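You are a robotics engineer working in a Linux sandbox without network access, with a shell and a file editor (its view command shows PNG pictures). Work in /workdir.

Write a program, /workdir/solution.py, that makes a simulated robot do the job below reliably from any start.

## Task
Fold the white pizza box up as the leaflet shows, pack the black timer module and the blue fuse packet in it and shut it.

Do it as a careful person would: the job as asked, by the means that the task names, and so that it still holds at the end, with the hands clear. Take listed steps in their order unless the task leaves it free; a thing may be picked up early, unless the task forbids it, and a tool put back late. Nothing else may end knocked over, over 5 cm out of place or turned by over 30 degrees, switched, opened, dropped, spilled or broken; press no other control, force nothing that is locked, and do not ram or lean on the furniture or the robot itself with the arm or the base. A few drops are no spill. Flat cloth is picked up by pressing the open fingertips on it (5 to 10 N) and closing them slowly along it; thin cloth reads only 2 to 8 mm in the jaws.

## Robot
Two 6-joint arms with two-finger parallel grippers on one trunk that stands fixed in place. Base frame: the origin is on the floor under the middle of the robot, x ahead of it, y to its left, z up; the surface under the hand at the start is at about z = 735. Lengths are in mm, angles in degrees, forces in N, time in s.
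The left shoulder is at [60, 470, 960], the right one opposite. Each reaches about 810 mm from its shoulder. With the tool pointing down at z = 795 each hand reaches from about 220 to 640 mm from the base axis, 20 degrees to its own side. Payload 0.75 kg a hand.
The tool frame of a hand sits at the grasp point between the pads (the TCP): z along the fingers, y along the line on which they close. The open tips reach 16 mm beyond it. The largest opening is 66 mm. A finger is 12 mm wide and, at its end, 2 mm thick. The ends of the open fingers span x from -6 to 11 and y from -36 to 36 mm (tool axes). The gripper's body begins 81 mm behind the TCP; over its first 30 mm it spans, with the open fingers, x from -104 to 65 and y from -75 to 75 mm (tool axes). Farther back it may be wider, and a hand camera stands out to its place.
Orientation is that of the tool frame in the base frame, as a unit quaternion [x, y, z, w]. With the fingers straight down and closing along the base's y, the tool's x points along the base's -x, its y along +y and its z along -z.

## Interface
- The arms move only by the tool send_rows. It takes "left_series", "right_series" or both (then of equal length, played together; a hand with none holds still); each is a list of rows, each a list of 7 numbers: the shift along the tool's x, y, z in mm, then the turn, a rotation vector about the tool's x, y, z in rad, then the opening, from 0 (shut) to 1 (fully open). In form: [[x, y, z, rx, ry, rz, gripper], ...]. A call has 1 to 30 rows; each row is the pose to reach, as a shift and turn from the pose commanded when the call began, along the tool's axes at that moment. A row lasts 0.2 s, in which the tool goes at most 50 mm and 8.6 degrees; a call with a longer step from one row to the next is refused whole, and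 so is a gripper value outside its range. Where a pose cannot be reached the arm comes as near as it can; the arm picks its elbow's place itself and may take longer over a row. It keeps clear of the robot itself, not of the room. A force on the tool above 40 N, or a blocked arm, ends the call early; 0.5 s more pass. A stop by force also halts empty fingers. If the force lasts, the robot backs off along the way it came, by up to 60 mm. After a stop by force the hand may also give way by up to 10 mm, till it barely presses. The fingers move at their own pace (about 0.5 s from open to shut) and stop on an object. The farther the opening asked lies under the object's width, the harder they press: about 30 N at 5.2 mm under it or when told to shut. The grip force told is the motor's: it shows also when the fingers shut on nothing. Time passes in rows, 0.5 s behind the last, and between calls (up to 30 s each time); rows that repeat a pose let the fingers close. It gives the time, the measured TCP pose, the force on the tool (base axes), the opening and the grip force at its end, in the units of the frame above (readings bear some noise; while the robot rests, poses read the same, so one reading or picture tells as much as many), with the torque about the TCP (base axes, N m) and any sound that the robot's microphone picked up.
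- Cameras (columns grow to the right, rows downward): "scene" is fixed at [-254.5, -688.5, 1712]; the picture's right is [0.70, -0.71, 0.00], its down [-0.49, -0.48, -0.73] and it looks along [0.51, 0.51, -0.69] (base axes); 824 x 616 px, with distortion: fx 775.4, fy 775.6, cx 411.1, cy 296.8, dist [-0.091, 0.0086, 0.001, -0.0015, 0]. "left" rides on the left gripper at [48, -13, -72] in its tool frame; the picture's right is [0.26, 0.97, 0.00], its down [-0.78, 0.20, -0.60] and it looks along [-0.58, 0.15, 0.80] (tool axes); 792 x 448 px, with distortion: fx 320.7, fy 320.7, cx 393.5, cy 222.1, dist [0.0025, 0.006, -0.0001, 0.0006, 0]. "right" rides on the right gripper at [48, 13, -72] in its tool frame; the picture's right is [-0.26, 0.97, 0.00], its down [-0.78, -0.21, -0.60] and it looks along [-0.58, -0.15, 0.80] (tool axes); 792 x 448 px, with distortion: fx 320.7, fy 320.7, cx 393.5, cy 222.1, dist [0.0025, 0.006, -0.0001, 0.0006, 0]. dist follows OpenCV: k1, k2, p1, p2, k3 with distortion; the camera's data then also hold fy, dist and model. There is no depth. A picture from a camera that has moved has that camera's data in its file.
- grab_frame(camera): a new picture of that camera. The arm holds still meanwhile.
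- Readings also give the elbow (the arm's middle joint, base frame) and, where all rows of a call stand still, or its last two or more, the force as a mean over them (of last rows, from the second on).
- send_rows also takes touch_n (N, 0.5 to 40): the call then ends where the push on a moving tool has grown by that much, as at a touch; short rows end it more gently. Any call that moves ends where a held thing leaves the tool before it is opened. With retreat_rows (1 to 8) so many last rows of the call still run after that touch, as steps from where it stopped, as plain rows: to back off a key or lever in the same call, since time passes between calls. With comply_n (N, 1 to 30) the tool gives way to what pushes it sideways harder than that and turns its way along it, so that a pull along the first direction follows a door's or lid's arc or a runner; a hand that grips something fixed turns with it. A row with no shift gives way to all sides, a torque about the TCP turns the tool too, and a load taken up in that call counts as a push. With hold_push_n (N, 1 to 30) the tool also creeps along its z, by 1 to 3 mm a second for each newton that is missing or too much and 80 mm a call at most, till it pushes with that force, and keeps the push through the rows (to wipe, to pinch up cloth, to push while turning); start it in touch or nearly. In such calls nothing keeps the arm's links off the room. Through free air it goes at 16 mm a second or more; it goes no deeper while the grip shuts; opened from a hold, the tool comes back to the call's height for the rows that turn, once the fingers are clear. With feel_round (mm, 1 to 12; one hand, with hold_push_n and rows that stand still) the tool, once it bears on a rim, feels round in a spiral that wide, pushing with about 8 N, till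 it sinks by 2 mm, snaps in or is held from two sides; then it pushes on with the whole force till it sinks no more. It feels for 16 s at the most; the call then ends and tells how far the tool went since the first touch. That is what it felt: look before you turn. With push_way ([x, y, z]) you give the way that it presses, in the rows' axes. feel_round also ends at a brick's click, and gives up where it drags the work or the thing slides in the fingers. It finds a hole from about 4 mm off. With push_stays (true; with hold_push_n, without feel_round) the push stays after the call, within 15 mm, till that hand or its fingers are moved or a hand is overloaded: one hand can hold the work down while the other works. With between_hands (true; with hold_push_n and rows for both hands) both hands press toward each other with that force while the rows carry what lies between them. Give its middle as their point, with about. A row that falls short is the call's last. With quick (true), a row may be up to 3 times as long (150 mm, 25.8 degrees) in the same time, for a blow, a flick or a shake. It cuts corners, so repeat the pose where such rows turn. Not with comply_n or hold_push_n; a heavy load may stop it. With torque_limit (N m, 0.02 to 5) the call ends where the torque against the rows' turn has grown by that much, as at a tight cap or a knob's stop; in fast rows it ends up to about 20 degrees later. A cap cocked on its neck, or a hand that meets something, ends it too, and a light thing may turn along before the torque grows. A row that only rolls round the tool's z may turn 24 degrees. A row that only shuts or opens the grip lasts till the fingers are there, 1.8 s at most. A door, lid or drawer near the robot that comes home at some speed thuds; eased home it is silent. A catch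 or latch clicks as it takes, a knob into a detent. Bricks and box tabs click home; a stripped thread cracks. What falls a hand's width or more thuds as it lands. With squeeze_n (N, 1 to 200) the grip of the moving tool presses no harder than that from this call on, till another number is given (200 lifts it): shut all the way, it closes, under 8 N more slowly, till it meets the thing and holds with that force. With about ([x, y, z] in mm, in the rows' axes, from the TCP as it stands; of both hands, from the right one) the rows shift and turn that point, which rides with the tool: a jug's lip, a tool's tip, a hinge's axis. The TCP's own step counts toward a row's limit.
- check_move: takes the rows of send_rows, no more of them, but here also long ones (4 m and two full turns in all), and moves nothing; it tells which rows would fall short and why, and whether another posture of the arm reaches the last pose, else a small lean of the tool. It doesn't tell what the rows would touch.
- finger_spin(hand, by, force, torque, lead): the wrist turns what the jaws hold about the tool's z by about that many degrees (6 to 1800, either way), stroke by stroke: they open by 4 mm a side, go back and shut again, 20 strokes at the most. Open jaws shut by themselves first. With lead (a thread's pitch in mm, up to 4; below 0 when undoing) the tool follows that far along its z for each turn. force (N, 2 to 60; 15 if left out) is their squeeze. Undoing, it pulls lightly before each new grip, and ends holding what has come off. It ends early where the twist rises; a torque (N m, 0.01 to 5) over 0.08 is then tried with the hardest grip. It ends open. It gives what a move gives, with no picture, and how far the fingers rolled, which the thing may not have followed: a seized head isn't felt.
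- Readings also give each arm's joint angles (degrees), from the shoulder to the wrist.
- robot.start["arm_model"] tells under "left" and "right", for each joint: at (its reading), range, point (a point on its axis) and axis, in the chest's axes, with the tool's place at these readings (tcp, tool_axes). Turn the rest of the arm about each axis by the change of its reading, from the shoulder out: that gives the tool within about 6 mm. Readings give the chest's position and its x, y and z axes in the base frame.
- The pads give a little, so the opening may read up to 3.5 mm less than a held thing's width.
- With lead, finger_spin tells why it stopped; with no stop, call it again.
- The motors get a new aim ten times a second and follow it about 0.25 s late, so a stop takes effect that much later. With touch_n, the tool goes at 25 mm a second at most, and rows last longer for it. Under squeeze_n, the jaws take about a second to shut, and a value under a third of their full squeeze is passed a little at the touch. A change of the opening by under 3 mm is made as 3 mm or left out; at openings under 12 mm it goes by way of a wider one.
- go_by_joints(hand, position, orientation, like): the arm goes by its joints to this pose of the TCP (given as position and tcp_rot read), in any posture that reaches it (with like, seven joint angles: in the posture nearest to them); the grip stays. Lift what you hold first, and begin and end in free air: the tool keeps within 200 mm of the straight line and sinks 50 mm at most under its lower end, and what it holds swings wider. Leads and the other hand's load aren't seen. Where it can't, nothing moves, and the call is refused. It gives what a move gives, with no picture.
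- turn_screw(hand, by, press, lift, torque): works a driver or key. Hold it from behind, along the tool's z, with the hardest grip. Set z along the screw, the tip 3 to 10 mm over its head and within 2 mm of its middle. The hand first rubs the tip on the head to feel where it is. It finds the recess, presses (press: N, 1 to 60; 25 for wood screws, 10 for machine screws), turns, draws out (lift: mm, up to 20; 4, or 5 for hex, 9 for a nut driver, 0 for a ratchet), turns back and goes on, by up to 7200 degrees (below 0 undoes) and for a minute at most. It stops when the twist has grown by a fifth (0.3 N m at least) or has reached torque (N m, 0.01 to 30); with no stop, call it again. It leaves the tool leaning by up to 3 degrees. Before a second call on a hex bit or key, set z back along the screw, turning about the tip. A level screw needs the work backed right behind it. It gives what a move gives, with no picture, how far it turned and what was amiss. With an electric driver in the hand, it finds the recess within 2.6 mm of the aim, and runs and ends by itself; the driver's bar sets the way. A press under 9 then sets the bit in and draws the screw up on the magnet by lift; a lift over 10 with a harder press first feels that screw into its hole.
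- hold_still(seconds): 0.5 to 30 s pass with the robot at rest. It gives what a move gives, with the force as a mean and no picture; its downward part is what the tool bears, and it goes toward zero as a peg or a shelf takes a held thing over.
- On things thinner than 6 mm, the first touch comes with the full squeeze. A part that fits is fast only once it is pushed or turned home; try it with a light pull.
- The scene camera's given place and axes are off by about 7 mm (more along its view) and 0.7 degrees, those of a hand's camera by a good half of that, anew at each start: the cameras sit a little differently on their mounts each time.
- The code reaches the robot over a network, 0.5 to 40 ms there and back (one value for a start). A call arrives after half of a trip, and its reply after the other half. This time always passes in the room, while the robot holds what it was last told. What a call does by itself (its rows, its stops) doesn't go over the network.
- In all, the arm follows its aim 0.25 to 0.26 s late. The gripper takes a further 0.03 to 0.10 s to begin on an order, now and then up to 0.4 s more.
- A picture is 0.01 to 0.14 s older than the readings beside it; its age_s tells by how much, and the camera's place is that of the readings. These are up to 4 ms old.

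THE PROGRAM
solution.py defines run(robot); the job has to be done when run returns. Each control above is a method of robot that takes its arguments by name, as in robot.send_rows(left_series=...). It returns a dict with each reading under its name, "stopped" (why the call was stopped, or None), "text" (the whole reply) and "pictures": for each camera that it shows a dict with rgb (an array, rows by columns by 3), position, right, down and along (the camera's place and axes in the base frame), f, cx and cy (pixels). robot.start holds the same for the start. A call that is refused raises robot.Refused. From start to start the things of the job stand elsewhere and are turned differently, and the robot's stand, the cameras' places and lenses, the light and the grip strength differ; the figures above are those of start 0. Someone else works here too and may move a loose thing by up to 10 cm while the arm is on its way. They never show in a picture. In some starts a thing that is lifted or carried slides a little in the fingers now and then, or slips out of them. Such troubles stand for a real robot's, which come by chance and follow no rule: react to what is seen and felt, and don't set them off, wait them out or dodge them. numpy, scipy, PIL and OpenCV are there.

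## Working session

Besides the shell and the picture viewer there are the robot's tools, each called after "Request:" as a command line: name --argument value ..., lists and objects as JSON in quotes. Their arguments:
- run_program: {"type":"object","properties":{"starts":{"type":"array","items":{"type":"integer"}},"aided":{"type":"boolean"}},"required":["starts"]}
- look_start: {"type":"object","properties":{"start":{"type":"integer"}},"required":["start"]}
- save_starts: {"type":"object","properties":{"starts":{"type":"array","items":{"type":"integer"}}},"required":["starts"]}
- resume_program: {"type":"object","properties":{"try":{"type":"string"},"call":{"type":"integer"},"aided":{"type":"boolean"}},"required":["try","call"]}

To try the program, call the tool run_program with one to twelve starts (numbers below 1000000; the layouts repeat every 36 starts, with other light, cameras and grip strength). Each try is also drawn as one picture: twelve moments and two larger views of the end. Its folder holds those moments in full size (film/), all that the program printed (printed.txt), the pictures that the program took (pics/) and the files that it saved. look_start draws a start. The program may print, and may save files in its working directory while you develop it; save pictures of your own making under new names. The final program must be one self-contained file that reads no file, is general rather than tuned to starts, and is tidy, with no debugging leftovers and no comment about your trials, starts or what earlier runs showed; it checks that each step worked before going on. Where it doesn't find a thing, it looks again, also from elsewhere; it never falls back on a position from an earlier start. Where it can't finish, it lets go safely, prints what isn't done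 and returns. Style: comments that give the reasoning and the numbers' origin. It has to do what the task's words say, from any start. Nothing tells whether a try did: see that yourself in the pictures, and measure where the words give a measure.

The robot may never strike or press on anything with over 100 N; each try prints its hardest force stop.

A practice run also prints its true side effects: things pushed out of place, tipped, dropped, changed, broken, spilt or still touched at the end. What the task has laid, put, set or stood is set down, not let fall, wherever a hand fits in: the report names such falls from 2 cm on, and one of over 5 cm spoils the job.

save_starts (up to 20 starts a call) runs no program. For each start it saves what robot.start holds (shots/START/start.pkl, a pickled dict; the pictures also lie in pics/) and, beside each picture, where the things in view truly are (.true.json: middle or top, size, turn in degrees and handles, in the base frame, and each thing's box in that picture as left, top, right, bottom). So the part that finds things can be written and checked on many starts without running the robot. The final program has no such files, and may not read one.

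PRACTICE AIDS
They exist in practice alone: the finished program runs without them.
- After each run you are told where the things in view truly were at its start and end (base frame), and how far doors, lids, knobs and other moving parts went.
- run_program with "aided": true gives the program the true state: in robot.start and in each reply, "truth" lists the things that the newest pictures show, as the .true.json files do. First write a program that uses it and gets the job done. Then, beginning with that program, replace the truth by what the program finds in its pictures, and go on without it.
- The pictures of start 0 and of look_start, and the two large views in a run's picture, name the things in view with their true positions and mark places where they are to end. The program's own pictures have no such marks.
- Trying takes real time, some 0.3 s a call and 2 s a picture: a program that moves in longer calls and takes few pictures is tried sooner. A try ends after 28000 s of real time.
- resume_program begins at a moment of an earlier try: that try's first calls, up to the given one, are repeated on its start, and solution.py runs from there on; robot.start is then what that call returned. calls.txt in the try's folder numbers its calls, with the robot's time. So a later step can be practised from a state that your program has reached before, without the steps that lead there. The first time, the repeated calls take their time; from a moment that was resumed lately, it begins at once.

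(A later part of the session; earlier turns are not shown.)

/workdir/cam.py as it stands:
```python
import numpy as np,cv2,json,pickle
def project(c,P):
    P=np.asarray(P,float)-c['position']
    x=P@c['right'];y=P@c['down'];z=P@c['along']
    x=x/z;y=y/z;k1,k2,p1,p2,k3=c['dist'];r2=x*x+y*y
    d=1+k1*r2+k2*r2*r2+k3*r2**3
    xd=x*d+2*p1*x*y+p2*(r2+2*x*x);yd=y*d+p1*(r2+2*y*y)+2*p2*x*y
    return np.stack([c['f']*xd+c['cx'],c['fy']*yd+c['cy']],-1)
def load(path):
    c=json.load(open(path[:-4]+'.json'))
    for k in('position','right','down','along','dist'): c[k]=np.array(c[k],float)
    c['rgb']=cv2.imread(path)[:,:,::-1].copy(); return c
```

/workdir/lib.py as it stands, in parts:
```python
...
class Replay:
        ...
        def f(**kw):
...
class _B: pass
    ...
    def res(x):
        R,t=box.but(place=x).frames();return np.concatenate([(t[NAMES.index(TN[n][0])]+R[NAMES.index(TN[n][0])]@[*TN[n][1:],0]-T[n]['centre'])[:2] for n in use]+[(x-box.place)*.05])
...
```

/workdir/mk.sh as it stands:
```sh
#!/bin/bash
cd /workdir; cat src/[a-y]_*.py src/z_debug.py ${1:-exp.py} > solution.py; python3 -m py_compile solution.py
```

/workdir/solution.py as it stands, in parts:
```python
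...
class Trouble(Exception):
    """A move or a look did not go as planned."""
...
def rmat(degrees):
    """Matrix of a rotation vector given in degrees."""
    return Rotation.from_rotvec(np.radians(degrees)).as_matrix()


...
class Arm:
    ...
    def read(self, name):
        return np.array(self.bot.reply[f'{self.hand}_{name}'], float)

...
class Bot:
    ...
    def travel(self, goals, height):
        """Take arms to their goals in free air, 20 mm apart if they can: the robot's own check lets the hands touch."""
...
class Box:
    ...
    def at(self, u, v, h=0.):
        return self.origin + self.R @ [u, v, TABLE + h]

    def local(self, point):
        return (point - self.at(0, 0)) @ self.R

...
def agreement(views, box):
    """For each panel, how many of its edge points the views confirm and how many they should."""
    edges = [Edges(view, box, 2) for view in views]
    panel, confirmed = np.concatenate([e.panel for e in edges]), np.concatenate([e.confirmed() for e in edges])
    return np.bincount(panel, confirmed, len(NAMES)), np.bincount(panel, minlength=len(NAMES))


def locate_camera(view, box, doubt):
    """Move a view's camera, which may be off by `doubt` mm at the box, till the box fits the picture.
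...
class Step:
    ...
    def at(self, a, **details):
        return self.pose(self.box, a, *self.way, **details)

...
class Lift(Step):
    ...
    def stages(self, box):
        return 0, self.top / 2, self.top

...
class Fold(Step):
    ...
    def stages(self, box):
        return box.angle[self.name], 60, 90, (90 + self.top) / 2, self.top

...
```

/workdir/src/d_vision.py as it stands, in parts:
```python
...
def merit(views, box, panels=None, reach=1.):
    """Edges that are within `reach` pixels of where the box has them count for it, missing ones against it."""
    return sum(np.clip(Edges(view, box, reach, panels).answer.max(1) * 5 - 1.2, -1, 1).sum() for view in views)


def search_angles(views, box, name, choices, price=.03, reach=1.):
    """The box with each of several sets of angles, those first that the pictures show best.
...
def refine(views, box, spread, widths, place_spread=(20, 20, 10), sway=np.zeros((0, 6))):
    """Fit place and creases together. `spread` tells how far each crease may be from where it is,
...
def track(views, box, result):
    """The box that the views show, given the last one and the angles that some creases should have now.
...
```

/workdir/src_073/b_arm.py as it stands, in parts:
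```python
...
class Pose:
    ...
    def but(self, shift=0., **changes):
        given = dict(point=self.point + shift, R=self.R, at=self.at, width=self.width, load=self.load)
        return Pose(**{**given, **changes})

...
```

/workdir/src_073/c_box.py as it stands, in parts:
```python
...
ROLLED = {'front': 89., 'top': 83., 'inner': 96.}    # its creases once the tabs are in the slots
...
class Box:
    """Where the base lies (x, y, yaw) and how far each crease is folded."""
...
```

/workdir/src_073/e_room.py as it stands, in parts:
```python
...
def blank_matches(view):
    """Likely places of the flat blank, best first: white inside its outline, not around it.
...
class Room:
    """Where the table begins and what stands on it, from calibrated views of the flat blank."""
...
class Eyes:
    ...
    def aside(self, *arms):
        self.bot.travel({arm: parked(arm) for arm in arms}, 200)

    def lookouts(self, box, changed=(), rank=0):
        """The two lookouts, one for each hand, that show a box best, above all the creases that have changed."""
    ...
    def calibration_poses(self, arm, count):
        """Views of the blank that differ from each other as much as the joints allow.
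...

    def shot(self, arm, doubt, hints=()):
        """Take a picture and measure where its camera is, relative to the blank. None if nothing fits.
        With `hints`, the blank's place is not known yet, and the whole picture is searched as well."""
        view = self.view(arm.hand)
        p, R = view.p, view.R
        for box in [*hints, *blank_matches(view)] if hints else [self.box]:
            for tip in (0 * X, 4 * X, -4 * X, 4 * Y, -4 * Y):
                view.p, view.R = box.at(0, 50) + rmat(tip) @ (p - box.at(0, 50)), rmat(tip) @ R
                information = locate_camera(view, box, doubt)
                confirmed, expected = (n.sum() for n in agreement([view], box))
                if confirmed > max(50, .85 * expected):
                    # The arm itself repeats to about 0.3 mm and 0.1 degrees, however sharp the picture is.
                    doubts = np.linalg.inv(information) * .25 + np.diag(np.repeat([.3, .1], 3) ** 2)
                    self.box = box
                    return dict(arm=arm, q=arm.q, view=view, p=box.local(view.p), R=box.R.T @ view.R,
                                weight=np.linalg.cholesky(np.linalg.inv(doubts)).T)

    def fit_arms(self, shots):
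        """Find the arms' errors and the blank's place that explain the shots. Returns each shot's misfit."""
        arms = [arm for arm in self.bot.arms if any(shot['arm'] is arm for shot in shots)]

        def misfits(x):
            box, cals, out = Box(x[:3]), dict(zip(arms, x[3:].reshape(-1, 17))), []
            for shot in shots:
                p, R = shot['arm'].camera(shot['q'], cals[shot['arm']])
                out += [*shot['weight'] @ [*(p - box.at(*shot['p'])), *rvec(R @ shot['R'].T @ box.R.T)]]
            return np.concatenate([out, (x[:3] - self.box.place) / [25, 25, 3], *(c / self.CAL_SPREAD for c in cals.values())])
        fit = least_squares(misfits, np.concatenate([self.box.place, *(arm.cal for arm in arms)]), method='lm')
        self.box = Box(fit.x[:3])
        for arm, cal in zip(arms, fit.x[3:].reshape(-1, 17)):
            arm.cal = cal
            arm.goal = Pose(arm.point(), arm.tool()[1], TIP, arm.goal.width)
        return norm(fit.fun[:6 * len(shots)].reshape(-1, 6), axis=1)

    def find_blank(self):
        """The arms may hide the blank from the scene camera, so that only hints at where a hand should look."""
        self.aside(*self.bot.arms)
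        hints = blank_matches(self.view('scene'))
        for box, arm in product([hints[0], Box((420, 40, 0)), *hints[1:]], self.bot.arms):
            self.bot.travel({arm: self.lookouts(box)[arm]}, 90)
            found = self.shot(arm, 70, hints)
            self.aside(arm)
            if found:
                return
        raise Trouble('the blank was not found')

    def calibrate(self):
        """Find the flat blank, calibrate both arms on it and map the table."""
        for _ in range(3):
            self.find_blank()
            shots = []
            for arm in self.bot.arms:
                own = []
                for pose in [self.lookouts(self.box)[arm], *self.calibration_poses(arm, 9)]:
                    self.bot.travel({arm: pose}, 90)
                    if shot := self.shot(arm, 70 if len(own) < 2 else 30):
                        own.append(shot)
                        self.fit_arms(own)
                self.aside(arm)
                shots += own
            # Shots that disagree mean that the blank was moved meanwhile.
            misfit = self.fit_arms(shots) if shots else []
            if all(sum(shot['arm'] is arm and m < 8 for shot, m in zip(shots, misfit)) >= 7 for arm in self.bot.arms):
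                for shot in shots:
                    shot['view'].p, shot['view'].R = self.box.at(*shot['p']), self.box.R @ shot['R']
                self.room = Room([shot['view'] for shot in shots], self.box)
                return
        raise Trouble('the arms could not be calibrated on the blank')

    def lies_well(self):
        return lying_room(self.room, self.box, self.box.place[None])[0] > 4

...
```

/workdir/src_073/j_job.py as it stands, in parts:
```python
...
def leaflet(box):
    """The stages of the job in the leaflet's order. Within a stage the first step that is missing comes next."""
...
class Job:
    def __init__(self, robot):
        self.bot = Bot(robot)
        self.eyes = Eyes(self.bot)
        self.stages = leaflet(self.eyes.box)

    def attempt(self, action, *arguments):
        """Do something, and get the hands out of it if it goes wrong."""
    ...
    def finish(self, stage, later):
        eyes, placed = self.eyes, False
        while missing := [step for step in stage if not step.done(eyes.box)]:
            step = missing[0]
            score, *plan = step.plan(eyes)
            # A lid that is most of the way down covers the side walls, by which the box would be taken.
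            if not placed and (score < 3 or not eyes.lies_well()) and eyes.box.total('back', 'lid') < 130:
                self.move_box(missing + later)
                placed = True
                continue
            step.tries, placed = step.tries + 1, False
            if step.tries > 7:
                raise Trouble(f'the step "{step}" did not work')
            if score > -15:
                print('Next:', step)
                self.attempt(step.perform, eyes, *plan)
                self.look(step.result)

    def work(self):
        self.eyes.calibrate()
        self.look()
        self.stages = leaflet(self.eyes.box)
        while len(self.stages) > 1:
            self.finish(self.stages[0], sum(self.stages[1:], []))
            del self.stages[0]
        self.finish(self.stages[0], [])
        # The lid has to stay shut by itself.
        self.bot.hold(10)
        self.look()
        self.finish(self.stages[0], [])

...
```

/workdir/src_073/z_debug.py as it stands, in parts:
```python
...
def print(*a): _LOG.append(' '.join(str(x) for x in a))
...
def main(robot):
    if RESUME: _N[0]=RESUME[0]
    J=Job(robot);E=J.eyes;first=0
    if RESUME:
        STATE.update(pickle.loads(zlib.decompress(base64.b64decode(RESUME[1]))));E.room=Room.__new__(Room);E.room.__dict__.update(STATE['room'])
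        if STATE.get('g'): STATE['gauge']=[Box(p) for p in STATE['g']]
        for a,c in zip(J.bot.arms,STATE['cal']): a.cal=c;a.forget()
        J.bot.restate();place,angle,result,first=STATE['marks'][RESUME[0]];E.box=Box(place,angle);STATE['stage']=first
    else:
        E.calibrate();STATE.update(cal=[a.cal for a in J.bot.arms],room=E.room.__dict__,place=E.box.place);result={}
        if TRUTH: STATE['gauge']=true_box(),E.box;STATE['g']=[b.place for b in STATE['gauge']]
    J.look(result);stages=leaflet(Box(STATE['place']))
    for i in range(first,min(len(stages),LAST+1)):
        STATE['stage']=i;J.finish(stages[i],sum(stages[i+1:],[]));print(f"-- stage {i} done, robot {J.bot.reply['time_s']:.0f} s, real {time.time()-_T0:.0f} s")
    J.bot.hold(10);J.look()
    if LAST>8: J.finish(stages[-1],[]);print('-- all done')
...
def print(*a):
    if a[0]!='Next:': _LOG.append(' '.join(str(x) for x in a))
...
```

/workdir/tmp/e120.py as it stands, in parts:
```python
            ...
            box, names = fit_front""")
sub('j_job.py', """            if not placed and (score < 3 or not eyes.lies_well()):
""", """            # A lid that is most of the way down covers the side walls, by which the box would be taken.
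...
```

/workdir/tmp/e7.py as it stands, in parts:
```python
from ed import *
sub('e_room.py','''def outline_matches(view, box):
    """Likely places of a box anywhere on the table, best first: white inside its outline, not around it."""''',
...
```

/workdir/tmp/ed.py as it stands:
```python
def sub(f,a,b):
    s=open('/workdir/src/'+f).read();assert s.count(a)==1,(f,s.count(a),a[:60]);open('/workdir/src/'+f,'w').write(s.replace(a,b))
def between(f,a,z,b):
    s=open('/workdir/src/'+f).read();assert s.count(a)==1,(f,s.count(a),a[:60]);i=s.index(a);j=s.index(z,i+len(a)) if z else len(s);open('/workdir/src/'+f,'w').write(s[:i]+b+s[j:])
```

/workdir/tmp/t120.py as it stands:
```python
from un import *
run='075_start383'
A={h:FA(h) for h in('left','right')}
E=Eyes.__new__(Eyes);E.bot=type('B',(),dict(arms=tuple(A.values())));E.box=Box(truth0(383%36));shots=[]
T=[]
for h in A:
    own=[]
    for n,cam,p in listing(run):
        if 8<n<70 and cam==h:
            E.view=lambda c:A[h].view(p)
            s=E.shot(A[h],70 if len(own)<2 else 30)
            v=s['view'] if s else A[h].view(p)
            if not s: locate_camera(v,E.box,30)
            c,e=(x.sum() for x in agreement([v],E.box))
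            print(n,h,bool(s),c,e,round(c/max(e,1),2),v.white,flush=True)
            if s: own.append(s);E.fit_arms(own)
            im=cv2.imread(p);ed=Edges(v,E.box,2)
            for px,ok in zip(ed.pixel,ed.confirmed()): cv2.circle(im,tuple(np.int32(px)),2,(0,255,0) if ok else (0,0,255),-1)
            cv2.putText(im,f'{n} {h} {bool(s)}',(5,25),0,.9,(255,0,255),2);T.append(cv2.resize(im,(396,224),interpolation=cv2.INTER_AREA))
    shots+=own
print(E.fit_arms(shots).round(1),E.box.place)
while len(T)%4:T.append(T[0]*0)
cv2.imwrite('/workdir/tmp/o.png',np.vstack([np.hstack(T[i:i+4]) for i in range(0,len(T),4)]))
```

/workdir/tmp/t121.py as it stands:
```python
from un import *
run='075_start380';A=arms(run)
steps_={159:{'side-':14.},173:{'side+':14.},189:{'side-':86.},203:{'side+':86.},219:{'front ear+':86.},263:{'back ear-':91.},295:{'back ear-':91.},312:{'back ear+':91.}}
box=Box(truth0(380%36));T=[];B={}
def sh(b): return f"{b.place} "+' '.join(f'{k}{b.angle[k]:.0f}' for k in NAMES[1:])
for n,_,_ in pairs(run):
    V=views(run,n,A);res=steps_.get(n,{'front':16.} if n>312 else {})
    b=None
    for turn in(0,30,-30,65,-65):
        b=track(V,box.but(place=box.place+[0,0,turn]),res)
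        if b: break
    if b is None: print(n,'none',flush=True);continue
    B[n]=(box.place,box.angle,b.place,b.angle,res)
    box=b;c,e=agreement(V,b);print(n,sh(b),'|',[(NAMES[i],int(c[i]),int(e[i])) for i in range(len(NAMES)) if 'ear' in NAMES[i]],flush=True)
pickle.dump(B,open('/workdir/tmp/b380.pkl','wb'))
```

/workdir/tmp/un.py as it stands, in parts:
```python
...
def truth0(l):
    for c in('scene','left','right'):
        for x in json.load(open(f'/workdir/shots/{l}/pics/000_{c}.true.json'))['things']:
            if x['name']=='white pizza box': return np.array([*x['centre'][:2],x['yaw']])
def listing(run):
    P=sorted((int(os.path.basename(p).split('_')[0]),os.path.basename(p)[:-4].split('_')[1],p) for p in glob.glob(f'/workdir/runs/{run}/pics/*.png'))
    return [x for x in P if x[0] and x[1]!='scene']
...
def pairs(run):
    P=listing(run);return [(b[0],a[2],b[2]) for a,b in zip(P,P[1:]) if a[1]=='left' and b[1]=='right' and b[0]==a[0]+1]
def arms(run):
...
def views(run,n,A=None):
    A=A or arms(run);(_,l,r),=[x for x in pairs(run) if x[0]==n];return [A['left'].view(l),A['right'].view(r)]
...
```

```bash
cd /workdir/tmp && cat > e131.py <<'E'
from ed import *
between('e_room.py','    def shot(self, arm, doubt, hints=()):','    def fit_arms','''    def shot(self, arm, doubt, least, hints=()):
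        """Take a picture and measure where its camera is, relative to the blank. It asks for less and less of the
        outline to be confirmed, down to the `least` share, and gives None if nothing fits even then.
        With `hints`, the blank's place is not known yet, and the whole picture is searched as well."""
        view = self.view(arm.hand)
        p, R, boxes = view.p, view.R, [*hints, *blank_matches(view)] if hints else [self.box]
        for share, box, tip in product(np.arange(.85, least - .01, -.05), boxes, (0 * X, 4 * X, -4 * X, 4 * Y, -4 * Y)):
            view.p, view.R = box.at(0, 50) + rmat(tip) @ (p - box.at(0, 50)), rmat(tip) @ R
            information = locate_camera(view, box, doubt)
            confirmed, expected = (n.sum() for n in agreement([view], box))
            if confirmed > max(50, share * expected):
                # The arm itself repeats to about 0.3 mm and 0.1 degrees, however sharp the picture is.
                doubts = np.linalg.inv(information) * .25 + np.diag(np.repeat([.3, .1], 3) ** 2)
                self.box = box
                return dict(arm=arm, q=arm.q, view=view, p=box.local(view.p), R=box.R.T @ view.R,
                            weight=np.linalg.cholesky(np.linalg.inv(doubts)).T)

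''')
sub('e_room.py','    def find_blank(self):','    def find_blank(self, least):')
sub('e_room.py','self.shot(arm, 70, hints)','self.shot(arm, 70, least, hints)')
between('e_room.py','    def calibrate(self):','    def lies_well','''    def calibrate(self, least, count):
        """Find the flat blank, calibrate both arms on it, by `count` shots each at the fewest, and map the table."""
        self.find_blank(least)
        shots, first = [], self.bot.arms[0]
        for arm in self.bot.arms:
            own = []
            for pose in [self.lookouts(self.box)[arm], *self.calibration_poses(arm, 9)]:
                self.bot.travel({arm: pose}, 90)
                if shot := self.shot(arm, 70 if len(own) < 2 else 30, least):
                    own.append(shot)
                    self.fit_arms(own)
            self.aside(arm)
            shots += own
        # The first arm looks once more: had the blank been moved meanwhile, the two arms would not agree.
        self.bot.travel({first: self.lookouts(self.box)[first]}, 90)
        last = self.shot(first, 30, least)
        shots += [last] if last else []
        while shots and (misfit := self.fit_arms(shots)).max() > 8:    # right ones are within 3
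            del shots[misfit.argmax()]
        if any(sum(shot['arm'] is arm for shot in shots) < count for arm in self.bot.arms) or shots[-1] is not last:
            raise Trouble('too few pictures of the blank agree')
        for shot in shots:
            shot['view'].p, shot['view'].R = self.box.at(*shot['p']), self.box.R @ shot['R']
        self.room = Room([shot['view'] for shot in shots], self.box)

''')
sub('j_job.py','''        self.eyes.calibrate()
''','''        # The trunk hides and shades part of a blank that lies close to it, so each round asks for less.
        if not any(self.attempt(self.eyes.calibrate, *enough) for enough in ((.8, 7), (.75, 6), (.7, 5))):
            raise Trouble('the arms could not be calibrated on the blank')
''')
sub('j_job.py','''            del self.stages[0]
''','''            # A step that seemed needless stays on the list, in case that look was mistaken.
            self.stages[:2] = [[step for step in self.stages[0] if str(step) not in self.begun] + self.stages[1]]
''')
sub('j_job.py','''        self.stages = leaflet(self.eyes.box)

    def attempt''','''        self.stages, self.begun = leaflet(self.eyes.box), set()

    def attempt''')
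sub('j_job.py','''                print('Next:', step)
''','''                print('Next:', step)
                self.begun.add(str(step))
''')
sub('z_debug.py','E.calibrate();','E.calibrate(.8,7);')
E
python3 e131.py && cd .. && sed -i 's/E.shot(A\[h\],70 if len(own)<2 else 30)/E.shot(A[h],70 if len(own)<2 else 30,.8)/' tmp/un.py tmp/t120.py && sed -n 1355,1414p solution.py && sed -n 1818,2030p solution.py
```

```text
GRID = np.stack(np.meshgrid(np.arange(300, 581, 20.), np.arange(-160, 201, 20.), np.arange(-180, 180, 10.), indexing='ij'), -1)
PLACES = GRID.reshape(-1, 3)
SLIDE_MM = np.array([1, 1, 2.5])    # how far the ends of the box go per mm and per degree


def difference(a, b):
    return np.concatenate([(a - b)[..., :2], wrap(a - b)[..., 2:]], -1)


def lying_room(room, box, places):
    """How well the box would lie at these places: clear of other things and well on the table."""
    here = box.but(place=(0, 0, 0))
    points, scores = np.vstack([here.at(0, 0), here.at(0, 110), here.rim()]), []
    for some in np.array_split(places, len(places) // 500 + 1):
        placed = (some * [1, 1, 0])[:, None] + points @ Rz(some[:, 2]).transpose(0, 2, 1)
        scores += [*np.minimum(room.card_room(placed), (room.on_table(placed[:, :2]) - [45, 0]).min(-1))]
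    return np.array(scores)


def routes(room, box):
    """Length of the shortest slide from where the box lies to each place of the grid, and each one's forerunner."""
    tight = np.maximum(18 - lying_room(room, box, PLACES), 0)
    index, edges = np.arange(len(PLACES)).reshape(GRID.shape[:3]), []
    for step in product((-1, 0, 1), repeat=3):
        a, b = index.ravel(), np.roll(index, step, (0, 1, 2)).ravel()
        length = norm(difference(PLACES[a], PLACES[b]) * SLIDE_MM, axis=1)
        # Tight places are not ruled out but dear, since the box may start in one.
        edges.append(np.column_stack([a, b, length * (1 + (tight[a] + tight[b]) ** 2 / 100)])[(0 < length) & (length < 40)])
    a, b, cost = np.vstack(edges).T
    start = norm(difference(PLACES, box.place) * SLIDE_MM, axis=1).argmin()
    length, before = dijkstra(coo_matrix((cost, (a.astype(int), b.astype(int)))), indices=start, return_predecessors=True)
    return np.where(tight > 0, np.inf, length), before


def has_handle(box):
    return max(box.angle['side-'], box.angle['side+']) > 65


def best_place(room, box, coming):
    """The place of the grid that serves the longest run of the coming steps and is not far to slide to,
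    and its score for the first of them. A score of 0 will do; 8 allows for a slide that ends a little off.

    Without a wall to take it by the blank slips under the fingers, so then a slide costs three times as much.
    """
    length = routes(room, box)[0]
    alive = np.flatnonzero(length < max(600, length.min() + 300))
    first = np.full(len(PLACES), -np.inf)
    first[alive] = coming[0].team(box).scores(room, PLACES[alive])
    goals = alive = np.flatnonzero(first >= min(8 if has_handle(box) else 5, first.max() - 3))
    worth = 10 * first - length * (1 if has_handle(box) else 3)
    box = box.but(coming[0].result)
    for step in coming[1:]:
        if len(alive) and not step.done(box):
            score, box = step.team(box).scores(room, PLACES[alive]), box.but(step.result)
            alive, score = alive[score > 3], score[score > 3]
            worth[alive] += 4 * score + (70 if has_handle(box) else 200)    # for a slide saved
    goal = goals[worth[goals].argmax()]
    return goal, first[goal]


class Pack(Step):
    """The right hand takes one of the goods across its width and sets it down in its half of the box.

    The places leave 12 mm or more to where the wings and the flap come down.
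    """
    result, packed, alarmed, LEANS = {}, False, False, (0, 15, -15, 28, -28)

    def __init__(self, good, u):
        self.good, self.name, self.u = good, good.name, u

    def done(self, box):
        return self.packed

    def grip(self, foot, yaw, lean, width=0.):
        return Pose(foot + 4 * Z, Rz(yaw) @ frame(-Z, Y) @ Ry(lean), TIP, width)

    def team(self, box):
        box = box.but(place=(0, 0, 0))
        ways = {(yaw, lean): abs(lean) / 4 for yaw, lean in product(range(0, 360, 90), self.LEANS)}
        return Team(Strokes(ways, lambda *way: [self.grip(box.at(self.u, 9, CARD), *way)], box.standing()), hands=('right',))

    def stroke(self, count, first, last, lean):
        """From where the good lies to its place, no higher than it must be to pass what stands in its way."""
        foot, spot, card = self.good.foot, self.box.at(self.u, 9, CARD), self.box.standing()
        poses = []
        for t in np.linspace(0, 1, count):
            point = foot + (spot - foot) * t
            away = np.maximum(norm(card[:, :2] - point[:2], axis=1) - 52, 0)
            point[2] = max(TABLE + 36, (card[:, 2] + 11 - away).max())
            poses.append(self.grip(point, first + (last - first) * t, lean))
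        return [self.grip(foot, first, lean), *poses, self.grip(spot, last, lean)]

    def reach(self):
        """Hover over the good till its own camera shows it right under the fingers. Returns the way to carry it."""
        arm, good, eyes = self.arm, self.good, self.eyes
        for _ in range(3):
            square = (self.box.place[2] - good.yaw + 45) % 90 - 45
            ways = {(first, first + square + turn, lean): abs(lean) / 4 + abs(square + turn) / 60 for first, turn, lean
                    in product((good.yaw, good.yaw + 180), range(-180, 181, 90), self.LEANS)}
            team = Team(Strokes(ways, lambda *way: self.stroke(6, *way), self.box.standing()), hands=('right',))
            score, _, (first, last, lean), _ = team.choose(eyes.room, (0, 0, 0))
            if score < -15:
                break
            foot, yaw, grip = good.foot, good.yaw, self.grip(good.foot, first, lean, OPEN)
            self.bot.travel({arm: grip.slack(-80 * grip.R[:, 2])}, eyes.headroom())
            if not good.find(eyes.view('right'), foot, self.box):
                self.search()
            turned = (good.yaw - yaw + 90) % 180 - 90
            if norm(good.foot - foot) < 12 and abs(turned) < 12:
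                return first + turned, last, lean
        raise Trouble(f'the {self.name} could not be reached')

    def search(self):
        known = [] if self.good.foot is None else [self.good.foot]
        board = [] if self.eyes.room.board is None else [self.eyes.room.board]
        table = [(self.eyes.room.line[1] + x, y) for y in (-290, -130, -400) for x in (120, 260)]
        self.eyes.search(self.good, [*known, *board, self.box.at(0, 0), *table])
        u, v, h = self.box.local(self.good.corners()).T
        # It has to lie in its own half, clear of where the wings and the flap come down.
        self.packed = (np.abs(u * np.sign(self.u) - 37) < 45).all() and -35 < v.min() and v.max() < 58 and h.max() < 10

    def holding(self):
        return abs(self.arm.width + 1.5 - self.good.size[1]) < 5    # the pads give by up to 3.5 mm

    def check_grip(self):
        if not self.holding():
            raise Trouble(f'the {self.name} is not in the fingers')

    def set_down(self, pose):
        self.line_up(pose.slack(8 * Z), 5)
        self.line_up(pose, 3)
        Path(self.arm).by(0, 4, width=self.good.size[1] + 11).wait(1).by(-70 * pose.R[:, 2]).play()

    def drag_clear(self, grip):
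        """If a wall leaves no room for a finger, drag the good 30 mm off it by its top."""
        half = self.good.size[1] / 2
        x, y, z = ((self.box.points() - grip.point) @ grip.R).T
        y = y[(np.abs(x) < 14) & (np.abs(y) < half + 17) & (np.abs(z + 32) < 28)]
        if len(y):
            way, top = -np.sign(y.mean()) * grip.R[:, 1], grip.but((self.good.size[2] - 4) * Z, load=-5 * Z)
            path = Path(self.arm).to(top.slack(20 * Z), 4).wait(2).to(top.slack(5 * Z), 2).to(top, 3)
            path.to(top.but(way * (half + 30 - np.abs(y).min()), load=3 * way - 5 * Z), 8).relax().by(50 * Z).play()
            raise Trouble(f'the {self.name} lay against a wall')

    def carry(self, way):
        arm, good = self.arm, self.good
        grip, *carry, _ = self.stroke(int(norm(self.box.local(good.foot)) / 16) + 4, *way)
        self.drag_clear(grip)
        ready = grip.but(width=good.size[1] + 18)    # no wider, since it may lie near a wall
        self.line_up(ready.but(-22 * grip.R[:, 2]))
        # It may have been moved while the hand came down. As with the box, a second alarm in a row is ignored.
        self.alarmed = not self.alarmed and not good.unmoved(self.eyes.view('right'))
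        if self.alarmed:
            raise Trouble(f'the {self.name} is no longer where it was')
        self.line_up(ready, 3)
        Path(arm).through([grip]).wait(5).play(squeeze_n=good.squeeze)
        self.check_grip()
        try:
            Path(arm).to(carry[0], 4).through(carry).play(laden=True)
            self.check_grip()
            self.eyes.glance(arm, strict=True)
            self.set_down(self.stroke(2, *way)[-1])
        except Trouble:
            self.bot.hold(1.5)    # time for empty fingers to shut
            if self.holding():    # then it goes back where it lay
                nearest = int(np.argmin([norm(pose.point[:2] - arm.point()[:2]) for pose in carry]))
                Path(arm).to(carry[nearest], 5).through(carry[nearest::-1]).play()
                self.set_down(grip)
            raise
        finally:
            good.foot = arm.point()

    def run(self):
        self.eyes.aside(self.helper)
        self.search()
        if not self.packed:    # it may have slipped into its place on an earlier try
            self.carry(self.reach())
            self.search()


class Shut(Step):
    """Lead the lid over, tuck the flap in behind the front wall and press the lid home.

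    The stage `a` is the sum of the back wall's and the lid's angles. From 150 on the hand forks
    the box's back corner: one finger lies on the lid, the other backs the back wall.
    """
    name, result = 'lid', SHUT
    push = 6.    # from about 10 N on, the fingertip digs into the front wall's thin top and sticks

    def done(self, box):
        return box.shut and self.start(box) >= 174

    def start(self, box):
        return box.total('back', 'lid')

    def bent(self, box, a):
        lid = max(min(box.angle['lid'], 50), a - 90)
        return box.but({'back': a - lid, 'lid': lid})

    def pose(self, box, a, sign, skew):
        V, bent = box.V, self.bent(box, a)
        point, R = bent.on('lid', 0, 104.7 + np.interp(a, [80, 140, 146], [100, 104, 43.5]), -1)
        if a < 81:    # so far the lid overhangs, and the finger's side bears on its end
            point = bent.on('lid', 0, 217.7, -1)[0] - np.interp(a, [45, 81], [16, 13]) * (V * sind(9) + Z * cosd(9))
        # Friction may keep the hand 10 mm short, so the second finger comes down well behind the corner and then closes in.
        width, tilt = np.interp(a, [149, 150], [OPEN, 54]), np.interp(a, [100, 135, 146, 149, 165, 181], [30, 22, 22, 40, 33, 31])
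        force = min(np.interp(a, [90, 140, 149], [2, 2.8, 4.5]), (a - self.start(box)) / 20)
        load = unit(R[:, 2] - Z * np.interp(a, [100, 140], [0, 1])) * force
        return Pose(point, leaning(-V, tilt, sign * V) @ Ry(skew), finger(-sign, width + 2), width, load)

    def tucker(self, box, v, h, sign, skew):
        """On the front wall the fingertips' end is kept level: a corner would dig into a crease and stick there."""
        R = leaning(box.V, 45, sign * box.V) @ Ry(skew)
        return Pose(box.at(0, v, h), frame(R[:, 2], sign * Z) if h == WALL else R)

    def team(self, box):
        box = box.but(place=(0, 0, 0))
        lead = Strokes(SKEWS, lambda *way: [self.pose(box, a, *way) for a in (self.start(box), 135, 146, 150, 156, 166)], NOTHING)
        spots = (-57, WALL), (-57, WALL), (-57, WALL), (-92, 100), (-47, 68), (-51, 50)
        return Team(lead, Strokes(SKEWS, lambda *way: [self.tucker(box, *spot, *way) for spot in spots], NOTHING))

    def hold_pose(self):
        return self.tucker(self.box, -57, WALL, *self.helps[0])

    def on_flap(self, a, fold):
        """The tucking fingertip 24 mm down the flap, whose crease takes 0.09 N for each degree beyond its rest."""
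        point, R = self.bent(self.box, a).but({'flap': fold}).on('flap', 0, 241.7, -1)
        return self.tucker(self.box, *self.box.local(point)[1:], *self.helps[0]).but(load=R[:, 2] * .09 * max(fold - 52, 0))

    def steer(self, goals, within, rounds):
        """Bring soft arms to their goals against the card, adding 0.35 N for each mm that they are short."""
        for _ in range(rounds):
            self.bot.play([Path(arm).to(goal.but(load=goal.load + self.extra[arm]), 2) for arm, goal in goals.items()])
            short = {arm: goal.point - arm.point(goal.at) for arm, goal in goals.items()}
            for arm in goals:
                short[arm] -= self.box.U * (self.box.U @ short[arm])
                self.extra[arm] = np.clip(self.extra[arm] + .35 * short[arm], -5, 5)
            if max(map(norm, short.values())) < within:
                break
        return max(map(norm, short.values()))

    def tuck(self):
        """The flap's edge passes the front wall from 98 degrees on, while the lid is 19 degrees open or more.
        The fingertip sticks to the card, so its track sets both the flap's and the lid's angle. It aims 9 degrees
        beyond, since the back wall gives way, and the leading hand lags so as not to bring the lid down early."""
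        arm, helper, V = self.arm, self.helper, self.box.V
        self.extra = {arm: np.zeros(3), helper: np.zeros(3)}
        Path(helper).relax().by(Z * 7, 2).wait(1).by(Z * 40 - V * 38).to(self.on_flap(150, 15).slack(Z * 6 - V * 10)).play()
        self.steer({arm: self.at(150), helper: self.on_flap(150, 15)}, 1.5, 4)
        for a, fold, lag in (*np.linspace((150, 40, 0), (155, 107, 3), 6), (159, 106, 2.5), (163, 104.5, 1), (166, 102, 0)):
            tip, lid = self.on_flap(a, fold), self.at(a - lag)
            lid = lid.but(load=lid.load - V * (V @ tip.load))
            # A fingertip that has to push much harder than reckoned is too near the crease or on the flap's edge.
            if self.steer({arm: lid, helper: tip}, 2.5, 4 if fold > 100 else 2) > 6 or self.extra[helper] @ V > 4.9:
                raise Trouble('the flap did not go in')
        Path(helper).relax().by(Z * 5 - V * 25).play(Path(arm).to(self.at(168), 2))

    def run(self):
        arm, V = self.arm, self.box.V
        start = self.start(self.box)
        # A lid that has sprung back half way is seen only to about 10 degrees.
        self.engage(self.at(start).slack(V * (45 if 70 < start < 160 else 22) + Z * 20))
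        start = self.start(self.box)
        Path(arm).to(self.at(start), 4).play()
        if not self.box.shut:
            Path(arm).through(map(self.at, (*steps(start, 140, 4), *steps(140, 149, .7), *steps(149, 150, .35)))).play()
            self.tuck()
        path = Path(arm).through(self.at(a).but(load=-7 * Z) for a in (170, 174, 178, 181))
        path.to(path.end.but(load=-16 * Z), 4).play()
        self.bot.hold(10)
        self.leave(Path(arm).relax().by(Z * 8 + V * 4, 3).by(Z * 45 + V * 12, 5))
```

```bash
cd /workdir && ./py tmp/t120.py && ./py tmp/t121.py | cut -c1-170 | sed -n 12,18p
```

```text
15 left True 156.0 176 0.89 233.10866
18 left True 79.0 94 0.84 219.86325
20 left True 106.0 127 0.83 213.9972
23 left True 65.0 71 0.92 206.64565
25 left True 105.0 127 0.83 206.10056
28 left True 103.0 123 0.84 223.29253
30 left True 150.0 168 0.89 246.00458
33 left True 127.0 145 0.88 233.06612
37 left True 85.0 85 1.0 227.17654
39 left True 145.0 153 0.95 225.46747
44 right True 170.0 174 0.98 240.56227
46 right True 82.0 98 0.84 240.78763
49 right True 114.0 119 0.96 230.37302
52 right True 148.0 152 0.97 234.21999
54 right True 102.0 111 0.92 240.59668
57 right True 166.0 172 0.97 247.06653
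59 right True 125.0 140 0.89 254.11697
62 right True 123.0 123 1.0 240.96085
64 right True 90.0 98 0.92 254.25385
67 right True 117.0 131 0.89 251.9058
[1.4 1.1 1.4 1.2 1.1 0.8 1.6 1.2 1.2 2.1 1.4 0.7 1.4 1.6 1.1 1.1 1.6 1.5 1.4 0.9] [317.3  29.5  -5.8]
203 [394.4 -24.5 -76.7] front0 top1 inner0 back0 lid-0 flap1 side-82 front ear--1 back ear--1 wing-2 side+86 front ear+-9 back ear+-10 wing+2 | [('front ear-', 15, 16), (
219 [396.2 -29.  -75.8] front0 top0 inner-0 back1 lid-1 flap0 side-82 front ear--2 back ear--1 wing-2 side+95 front ear+94 back ear+-10 wing+2 | [('front ear-', 15, 16), 
231 [360.1 -41.2 -89.9] front0 top1 inner0 back-0 lid0 flap1 side-82 front ear--1 back ear--1 wing-2 side+95 front ear+94 back ear+-10 wing+2 | [('front ear-', 14, 14), (
244 [ 338.7   57.9 -110.1] front-0 top1 inner1 back-0 lid1 flap0 side-80 front ear--1 back ear--1 wing-2 side+94 front ear+94 back ear+-9 wing+2 | [('front ear-', 12, 13)
263 [ 329.5   58.7 -115.3] front-3 top2 inner2 back-1 lid1 flap0 side-83 front ear--1 back ear-85 wing-1 side+85 front ear+87 back ear+-10 wing+1 | [('front ear-', 10, 11
276 [ 377.8   58.1 -110.8] front-0 top1 inner-0 back-0 lid0 flap0 side-81 front ear--1 back ear-85 wing-2 side+85 front ear+87 back ear+-9 wing+2 | [('front ear-', 8, 8),
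295 [ 379.1   59.2 -111. ] front-2 top3 inner2 back-1 lid1 flap1 side-82 front ear--1 back ear-89 wing-1 side+85 front ear+86 back ear+-10 wing+1 | [('front ear-', 1, 1),
```

```bash
cd /workdir && cat > tmp/t124.py <<'E'
from un import *
import lib
new=lib.fit_front
def old(views,box):
    curls=((0,0),(30,8),(54,8),(54,32),(54,48),(42,62))
    loose=[dict(zip(ROLLED,(front,*curl))) for curl in curls for front in range(0,70,2)]
    boxes=[box.but(ROLLED),*search_angles(views,box,'front',loose,reach=1.5)[:4]]
    return max((refine(views,b,dict.fromkeys(ROLLED,10),(3,2)) for b in boxes),key=lambda b:merit(views,b))
for run in sys.argv[1:]:
    A=arms(run);box=Box(truth0(int(run.split('start')[1])%36));res={str(s):s.result for st in leaflet(box) for s in st}
    todo=[l[6:].strip() for l in open(f'/workdir/runs/{run}/printed.txt') if l.startswith('Next:')];P=listing(run);last=0;used=0
    for n,_,_ in pairs(run):
        cams={c for a,c,_ in P if last<a<n-1};name=todo.pop(0) if last and len(cams)==2 else '';last=n
        if name.startswith(('pack','shut')): break
        V=views(run,n,A);r=res.get(name,{});out=[]
        for f in(new,old):
            called=[];lib.fit_front=lambda *a:(called.append(1),f(*a))[1]
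            for turn in(0,30,-30,65,-65):
                b=track(V,box.but(place=box.place+[0,0,turn]),r)
                if b: break
            out.append(b)
            if not called: break
        if len(out)>1 or out[0] is None:
            t=[b and [round(b.angle[k]) for k in ROLLED] for b in out]
            print(run,n,name,t,'DIFF'*(None in t or np.abs(np.subtract(*t)).max()>6),flush=True)
        box=out[0] or box
E
(./py tmp/t124.py 074_start337 074_start355 075_start383x 2>&1 > tmp/t124a.txt &) 2>/dev/null; ./py tmp/t124.py 073_start300 075_start365 075_start392; sleep 20; cat tmp/t124a.txt
```

```text
Traceback (most recent call last):
  File "/workdir/tmp/t124.py", line 25, in <module>
    print(run,n,name,t,'DIFF'*(None in t or np.abs(np.subtract(*t)).max()>6),flush=True)
                       ~~~~~~^^~~~~~~~~~~~~~~~~~~~~~~~~~~~~~~~~~~~~~~~~~~~~~
TypeError: can't multiply sequence by non-int of type 'numpy.bool'
Traceback (most recent call last):
  File "/workdir/tmp/t124.py", line 25, in <module>
    print(run,n,name,t,'DIFF'*(None in t or np.abs(np.subtract(*t)).max()>6),flush=True)
                       ~~~~~~^^~~~~~~~~~~~~~~~~~~~~~~~~~~~~~~~~~~~~~~~~~~~~~
TypeError: can't multiply sequence by non-int of type 'numpy.bool'
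```

```bash
cd /workdir && sed -i "s/'DIFF'\*(None/'DIFF'*bool(None/" tmp/t124.py; ./py tmp/t124.py 074_start337 074_start355 > tmp/t124a.txt 2>&1 & ./py tmp/t124.py 073_start300 075_start365 075_start392; wait; cat tmp/t124a.txt
```

```text
073_start300 82  [[0, 0, -1], [0, 0, -1]] 
073_start300 221  [[0, 0, 0], [0, 0, 0]] 
073_start300 230  [[-1, 1, 0], [-1, 1, 0]] 
073_start300 293  [[1, -1, -1], [1, -1, -1]] 
073_start300 356 roll front [[69, 58, 51], [69, 58, 51]] 
073_start300 381 roll front [[89, 83, 96], [89, 83, 96]] 
073_start300 392  [[89, 83, 96], [89, 83, 96]] 
073_start300 437  [[89, 83, 96], [89, 83, 96]] 
073_start300 467  [None, None] DIFF
073_start300 486 tip wing+ [None, None] DIFF
Still running in the background as job /tmp/bash_jobs.1000/510c2ada0b30 (pid 20869).
```

```bash
cd /workdir; cat /tmp/bash_jobs.1000/510c2ada0b30/stdout | tail -8; kill -- -$(cat /tmp/bash_jobs.1000/510c2ada0b30/pid) 2>/dev/null; pkill -f t124.py; echo ---; cat tmp/t124a.txt; sed -n 2031,2122p solution.py
```

```text
073_start300 230  [[-1, 1, 0], [-1, 1, 0]] 
073_start300 293  [[1, -1, -1], [1, -1, -1]] 
073_start300 356 roll front [[69, 58, 51], [69, 58, 51]] 
073_start300 381 roll front [[89, 83, 96], [89, 83, 96]] 
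073_start300 392  [[89, 83, 96], [89, 83, 96]] 
073_start300 437  [[89, 83, 96], [89, 83, 96]] 
073_start300 467  [None, None] DIFF
073_start300 486 tip wing+ [None, None] DIFF
---
074_start337 82  [[0, 0, 0], [0, 0, 0]] 
074_start337 91  [[-1, 1, 1], [-1, -1, 3]] 
074_start337 183  [[0, 0, 1], [0, 0, 1]] 
074_start337 212  [[1, 0, 1], [1, 0, 1]] 
074_start337 286  [[1, -1, 0], [1, -1, 0]] 
074_start337 352 roll front [[52, 47, 62], [52, 47, 62]] 
074_start337 399 roll front [[53, 69, 34], [53, 69, 34]] 
074_start337 433 roll front [[89, 83, 96], [89, 83, 96]] 
074_start337 447  [[53, 52, 61], [53, 52, 61]] 
074_start337 492  [[49, 54, 63], [49, 54, 63]] 
074_start337 536  [[50, 51, 59], [50, 51, 59]] 
074_start337 578  [[49, 42, 75], [49, 42, 75]] 
074_start337 639  [[48, 40, 73], [48, 40, 73]] 
074_start337 666 roll front [[53, 49, 61], [53, 49, 61]] 
074_start337 693 roll front [[89, 83, 96], [89, 83, 96]] 
074_start337 720  [[89, 83, 96], [89, 83, 96]] 
074_start337 812  [[89, 83, 96], [89, 83, 96]] 
074_start355 80  [[0, 0, -1], [0, 0, -1]] 
074_start355 91  [[1, 0, -1], [1, 0, -1]] 
074_start355 203  [[0, 1, -1], [0, 1, -1]] 
074_start355 230  [[0, 1, -1], [0, 1, -1]] 
074_start355 292  [[1, 1, -1], [1, 1, -1]] 
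074_start355 347 roll front [[51, 40, 64], [51, 40, 64]] 
074_start355 384 roll front [[89, 83, 96], [89, 83, 96]] 
074_start355 397  [[89, 83, 96], [89, 83, 96]] 
074_start355 440  [[89, 83, 96], [89, 83, 96]] 
074_start355 452  [[89, 83, 96], [89, 83, 96]] 
074_start355 501  [[89, 83, 96], [89, 83, 96]] 
074_start355 528  [[89, 83, 96], [89, 83, 96]] 
074_start355 541  [[89, 83, 96], [89, 83, 96]] 
class Move:
    """One straight stroke that shifts and turns the box by `move`, and how well the arms could do it."""

    def __init__(self, room, box, move):
        self.move = move
        boxes = [self.along(box, t) for t in np.linspace(0, 1, 7)]
        lying = lying_room(room, box, box.place + np.outer([0, *self.parts()], move))
        score, self.hand, way, helps = self.team(boxes).choose(room, (0, 0, 0))
        self.score, self.ways = min(score, lying.min() - min(lying[0] - 8, 7)), (way, *helps)

    def along(self, box, t):
        return box.but(place=box.place + self.move * t)

    def parts(self):
        """Fractions of the stroke, one for each row, 8 mm apart."""
        return steps(0, 1, 8 / (norm(self.move * SLIDE_MM) + 16))


class Slide(Move):
    """Drag the flat blank with a fingertip of each hand; card grips the pads better than the mat.

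    A panel rubs on the mat at its corners, so the fingertips steer well only near corners far apart.
    One of them may slip, so a stroke is kept too short to shove anything far.
    """
    longest = 100.
    SPOTS = {(s * u, v): name + tag * (name == 'side') for s, tag in ((-1, '-'), (1, '+')) for name, u, v in (
        ('flap', 58, 236), ('lid', 72, 200), ('back', 76, 83), ('side', 113, 0), ('front', 76, -85), ('inner', 70, -135))}

    def team(self, boxes):
        spots = [spot for spot, name in self.SPOTS.items() if all(boxes[0].angle[NAMES[i]] < 5 for i in family(NAMES.index(name)))]
        strokes = []
        for directions in ((-80, -45, -10), (10, 45, 80)):
            ways = {way: abs(way[2] - 27) / 8 for way in fingertip_ways(spots, directions, (10, 20, 32), (0,))}
            strokes.append(Strokes(ways, lambda spot, *way: [fingertip(b.at(*spot, CARD), *way) for b in boxes[::3]], NOTHING, True))
        team = Team(*strokes, hands=('left',))
        team.gaps[0] = np.minimum(team.gaps[0], (cdist(*(s.point[:, 0] for s in strokes)) - 140) / 8)
        return team

    def perform(self, eyes):
        bot = eyes.bot

        def tips(t):
            return [fingertip(self.along(eyes.box, t).at(*spot, CARD), *way) for spot, *way in self.ways]
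        bot.travel({arm: tip.slack(Z * 25) for arm, tip in zip(bot.arms, tips(0))}, eyes.headroom())
        eyes.glance(bot.left, strict=True)
        # The finger that goes farther does the work, while pressing with the other mostly adds friction.
        lengths = np.array([norm(b.point - a.point) for a, b in zip(tips(0), tips(1))])
        pushes = 5 + 12 * lengths / lengths.max()
        bot.play([Path(arm).to(tip.slack(Z * 6), 2).to(tip.but(load=-Z * push), 4) for arm, tip, push in zip(bot.arms, tips(0), pushes)])
        paths, start = [Path(arm) for arm in bot.arms], np.array([arm.point(arm.goal.at) for arm in bot.arms])
        for t in self.parts():
            for path, tip, push in zip(paths, tips(t), pushes):
                along = tip.point - path.end.point
                path.append(tip.but(load=(.4 * along / max(norm(along), 2) - Z) * push))    # friction on the mat
        bot.play(paths)
        end = np.array([arm.point(arm.goal.at) for arm in bot.arms])
        bot.play([Path(arm).to(arm.goal.but(point=np.append(point[:2], TABLE + CARD), load=-Z * 5), 1).relax().by(Z * 40)
                  for arm, point in zip(bot.arms, end)])
        # The box has gone as the fingertips have, unless they slipped.
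        turn = wrap(np.subtract(*(atand(*(line[0] - line[1])[1::-1]) for line in (end, start))))
        origin = end.mean(0) + Rz(turn) @ (eyes.box.at(0, 0) - start.mean(0))
        eyes.box = eyes.box.but(place=(*origin[:2], wrap(eyes.box.place[2] + turn)))


class Draw(Move):
    """Draw the box along by a side wall, lifted by 2 mm so that only its own weight rubs on the mat."""
    longest = np.inf

    def team(self, boxes):
        ways = {way: cost for way, cost in PINCHES.items() if boxes[0].angle['side+' if way[0] > 0 else 'side-'] > 65}
        strokes = Strokes(ways, lambda *way: [wall_pinch(box, 0, *way) for box in boxes], NOTHING)
        strokes.clear = Strokes(ways, lambda *way: [wall_pinch(boxes[0], 0, *way)], boxes[0].standing()).clear
        return Team(strokes)

    def perform(self, eyes):
        bot, arm = eyes.bot, getattr(eyes.bot, self.hand)

        def pinch(t):
            return wall_pinch(self.along(eyes.box, t), 0, *self.ways[0])
        bot.travel({arm: pinch(0).slack(-40 * pinch(0).R[:, 2], width=30), bot.other(arm): parked(bot.other(arm))}, eyes.headroom())
        eyes.glance(arm, strict=True)
        Path(arm).to(pinch(0).but(width=30), 4).play()
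        arm.settle()
        arm.pinch(pinch(0), 16)
        try:
            Path(arm).by(2 * Z, 2).through(pinch(t).but(2 * Z) for t in self.parts()).to(pinch(1), 2).play(laden=True)
        finally:
            p, R = arm.tool()    # the box has come as far as the hand has
            eyes.box = self.along(eyes.box, min(self.parts(), key=lambda t: norm(pinch(t).p - p) + norm(rvec(pinch(t).R.T @ R))))
        Path(arm).by(0, 3, width=28).by(-45 * arm.goal.R[:, 2]).play(squeeze_n=200)
```

```bash
cd /workdir && cat src/[a-y]_*.py > solution.py && python3 tmp/lint.py solution.py | tail -4 && python3 -c "import ast;ast.parse(open('solution.py').read())" && cp solution.py final_076.py && rm -rf src_076 && cp -r src src_076 && diff final_073.py final_076.py; df -h /workdir | tail -1
```

```text
unused globals {'j', '_', 'run'}
stored never read set()
read never defined {'append', 'extend'}
longest line 139
833c833,834
<     """The front wall's three creases have to be looked for together: latched, or sprung back part way."""
---
>     """The front wall's three creases have to be looked for together: as they were, latched, or sprung back
>     part way. Card springs back by itself but does not fold by itself, so further folding has its price."""
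836,837c837,839
<     boxes = [box.but(ROLLED), *search_angles(views, box, 'front', loose, reach=1.5)[:4]]
<     return max((refine(views, b, dict.fromkeys(ROLLED, 10), (3, 2)) for b in boxes), key=lambda b: merit(views, b))
---
>     boxes = [box, box.but(ROLLED), *search_angles(views, box, 'front', loose, reach=1.5)[:4]]
>     return max((refine(views, b, dict.fromkeys(ROLLED, 10), (3, 2)) for b in boxes),
>                key=lambda b: merit(views, b) - .1 * max(b.total(*ROLLED) - box.total(*ROLLED), 0))
1145,1146c1147,1149
<     def shot(self, arm, doubt, hints=()):
<         """Take a picture and measure where its camera is, relative to the blank. None if nothing fits.
---
>     def shot(self, arm, doubt, least, hints=()):
>         """Take a picture and measure where its camera is, relative to the blank. It asks for less and less of the
>         outline to be confirmed, down to the `least` share, and gives None if nothing fits even then.
1149,1160c1152,1162
<         p, R = view.p, view.R
<         for box in [*hints, *blank_matches(view)] if hints else [self.box]:
<             for tip in (0 * X, 4 * X, -4 * X, 4 * Y, -4 * Y):
<                 view.p, view.R = box.at(0, 50) + rmat(tip) @ (p - box.at(0, 50)), rmat(tip) @ R
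<                 information = locate_camera(view, box, doubt)
<                 confirmed, expected = (n.sum() for n in agreement([view], box))
<                 if confirmed > max(50, .85 * expected):
<                     # The arm itself repeats to about 0.3 mm and 0.1 degrees, however sharp the picture is.
<                     doubts = np.linalg.inv(information) * .25 + np.diag(np.repeat([.3, .1], 3) ** 2)
<                     self.box = box
<                     return dict(arm=arm, q=arm.q, view=view, p=box.local(view.p), R=box.R.T @ view.R,
<                                 weight=np.linalg.cholesky(np.linalg.inv(doubts)).T)
---
>         p, R, boxes = view.p, view.R, [*hints, *blank_matches(view)] if hints else [self.box]
>         for share, box, tip in product(np.arange(.85, least - .01, -.05), boxes, (0 * X, 4 * X, -4 * X, 4 * Y, -4 * Y)):
>             view.p, view.R = box.at(0, 50) + rmat(tip) @ (p - box.at(0, 50)), rmat(tip) @ R
>             information = locate_camera(view, box, doubt)
>             confirmed, expected = (n.sum() for n in agreement([view], box))
>             if confirmed > max(50, share * expected):
>                 # The arm itself repeats to about 0.3 mm and 0.1 degrees, however sharp the picture is.
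>                 doubts = np.linalg.inv(information) * .25 + np.diag(np.repeat([.3, .1], 3) ** 2)
>                 self.box = box
>                 return dict(arm=arm, q=arm.q, view=view, p=box.local(view.p), R=box.R.T @ view.R,
>                             weight=np.linalg.cholesky(np.linalg.inv(doubts)).T)
1179c1181
<     def find_blank(self):
---
>     def find_blank(self, least):
1185c1187
<             found = self.shot(arm, 70, hints)
---
>             found = self.shot(arm, 70, least, hints)
1191,1212c1193,1216
<     def calibrate(self):
<         """Find the flat blank, calibrate both arms on it and map the table."""
<         for _ in range(3):
<             self.find_blank()
<             shots = []
<             for arm in self.bot.arms:
<                 own = []
<                 for pose in [self.lookouts(self.box)[arm], *self.calibration_poses(arm, 9)]:
<                     self.bot.travel({arm: pose}, 90)
<                     if shot := self.shot(arm, 70 if len(own) < 2 else 30):
<                         own.append(shot)
<                         self.fit_arms(own)
<                 self.aside(arm)
<                 shots += own
<             # Shots that disagree mean that the blank was moved meanwhile.
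<             misfit = self.fit_arms(shots) if shots else []
<             if all(sum(shot['arm'] is arm and m < 8 for shot, m in zip(shots, misfit)) >= 7 for arm in self.bot.arms):
<                 for shot in shots:
<                     shot['view'].p, shot['view'].R = self.box.at(*shot['p']), self.box.R @ shot['R']
<                 self.room = Room([shot['view'] for shot in shots], self.box)
<                 return
<         raise Trouble('the arms could not be calibrated on the blank')
---
>     def calibrate(self, least, count):
>         """Find the flat blank, calibrate both arms on it, by `count` shots each at the fewest, and map the table."""
>         self.find_blank(least)
>         shots, first = [], self.bot.arms[0]
>         for arm in self.bot.arms:
>             own = []
>             for pose in [self.lookouts(self.box)[arm], *self.calibration_poses(arm, 9)]:
>                 self.bot.travel({arm: pose}, 90)
>                 if shot := self.shot(arm, 70 if len(own) < 2 else 30, least):
>                     own.append(shot)
>                     self.fit_arms(own)
>             self.aside(arm)
>             shots += own
>         # The first arm looks once more: had the blank been moved meanwhile, the two arms would not agree.
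>         self.bot.travel({first: self.lookouts(self.box)[first]}, 90)
>         last = self.shot(first, 30, least)
>         shots += [last] if last else []
>         while shots and (misfit := self.fit_arms(shots)).max() > 8:    # right ones are within 3
>             del shots[misfit.argmax()]
>         if any(sum(shot['arm'] is arm for shot in shots) < count for arm in self.bot.arms) or shots[-1] is not last:
>             raise Trouble('too few pictures of the blank agree')
>         for shot in shots:
>             shot['view'].p, shot['view'].R = self.box.at(*shot['p']), self.box.R @ shot['R']
>         self.room = Room([shot['view'] for shot in shots], self.box)
2151c2155
<         self.stages = leaflet(self.eyes.box)
---
>         self.stages, self.begun = leaflet(self.eyes.box), set()
2215a2220
>                 self.begun.add(str(step))
2220c2225,2227
<         self.eyes.calibrate()
---
>         # The trunk hides and shades part of a blank that lies close to it, so each round asks for less.
>         if not any(self.attempt(self.eyes.calibrate, *enough) for enough in ((.8, 7), (.75, 6), (.7, 5))):
>             raise Trouble('the arms could not be calibrated on the blank')
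2225c2232,2233
<             del self.stages[0]
---
>             # A step that seemed needless stays on the list, in case that look was mistaken.
>             self.stages[:2] = [[step for step in self.stages[0] if str(step) not in self.begun] + self.stages[1]]
/dev/vda        252G   16G   66G  19% /
```

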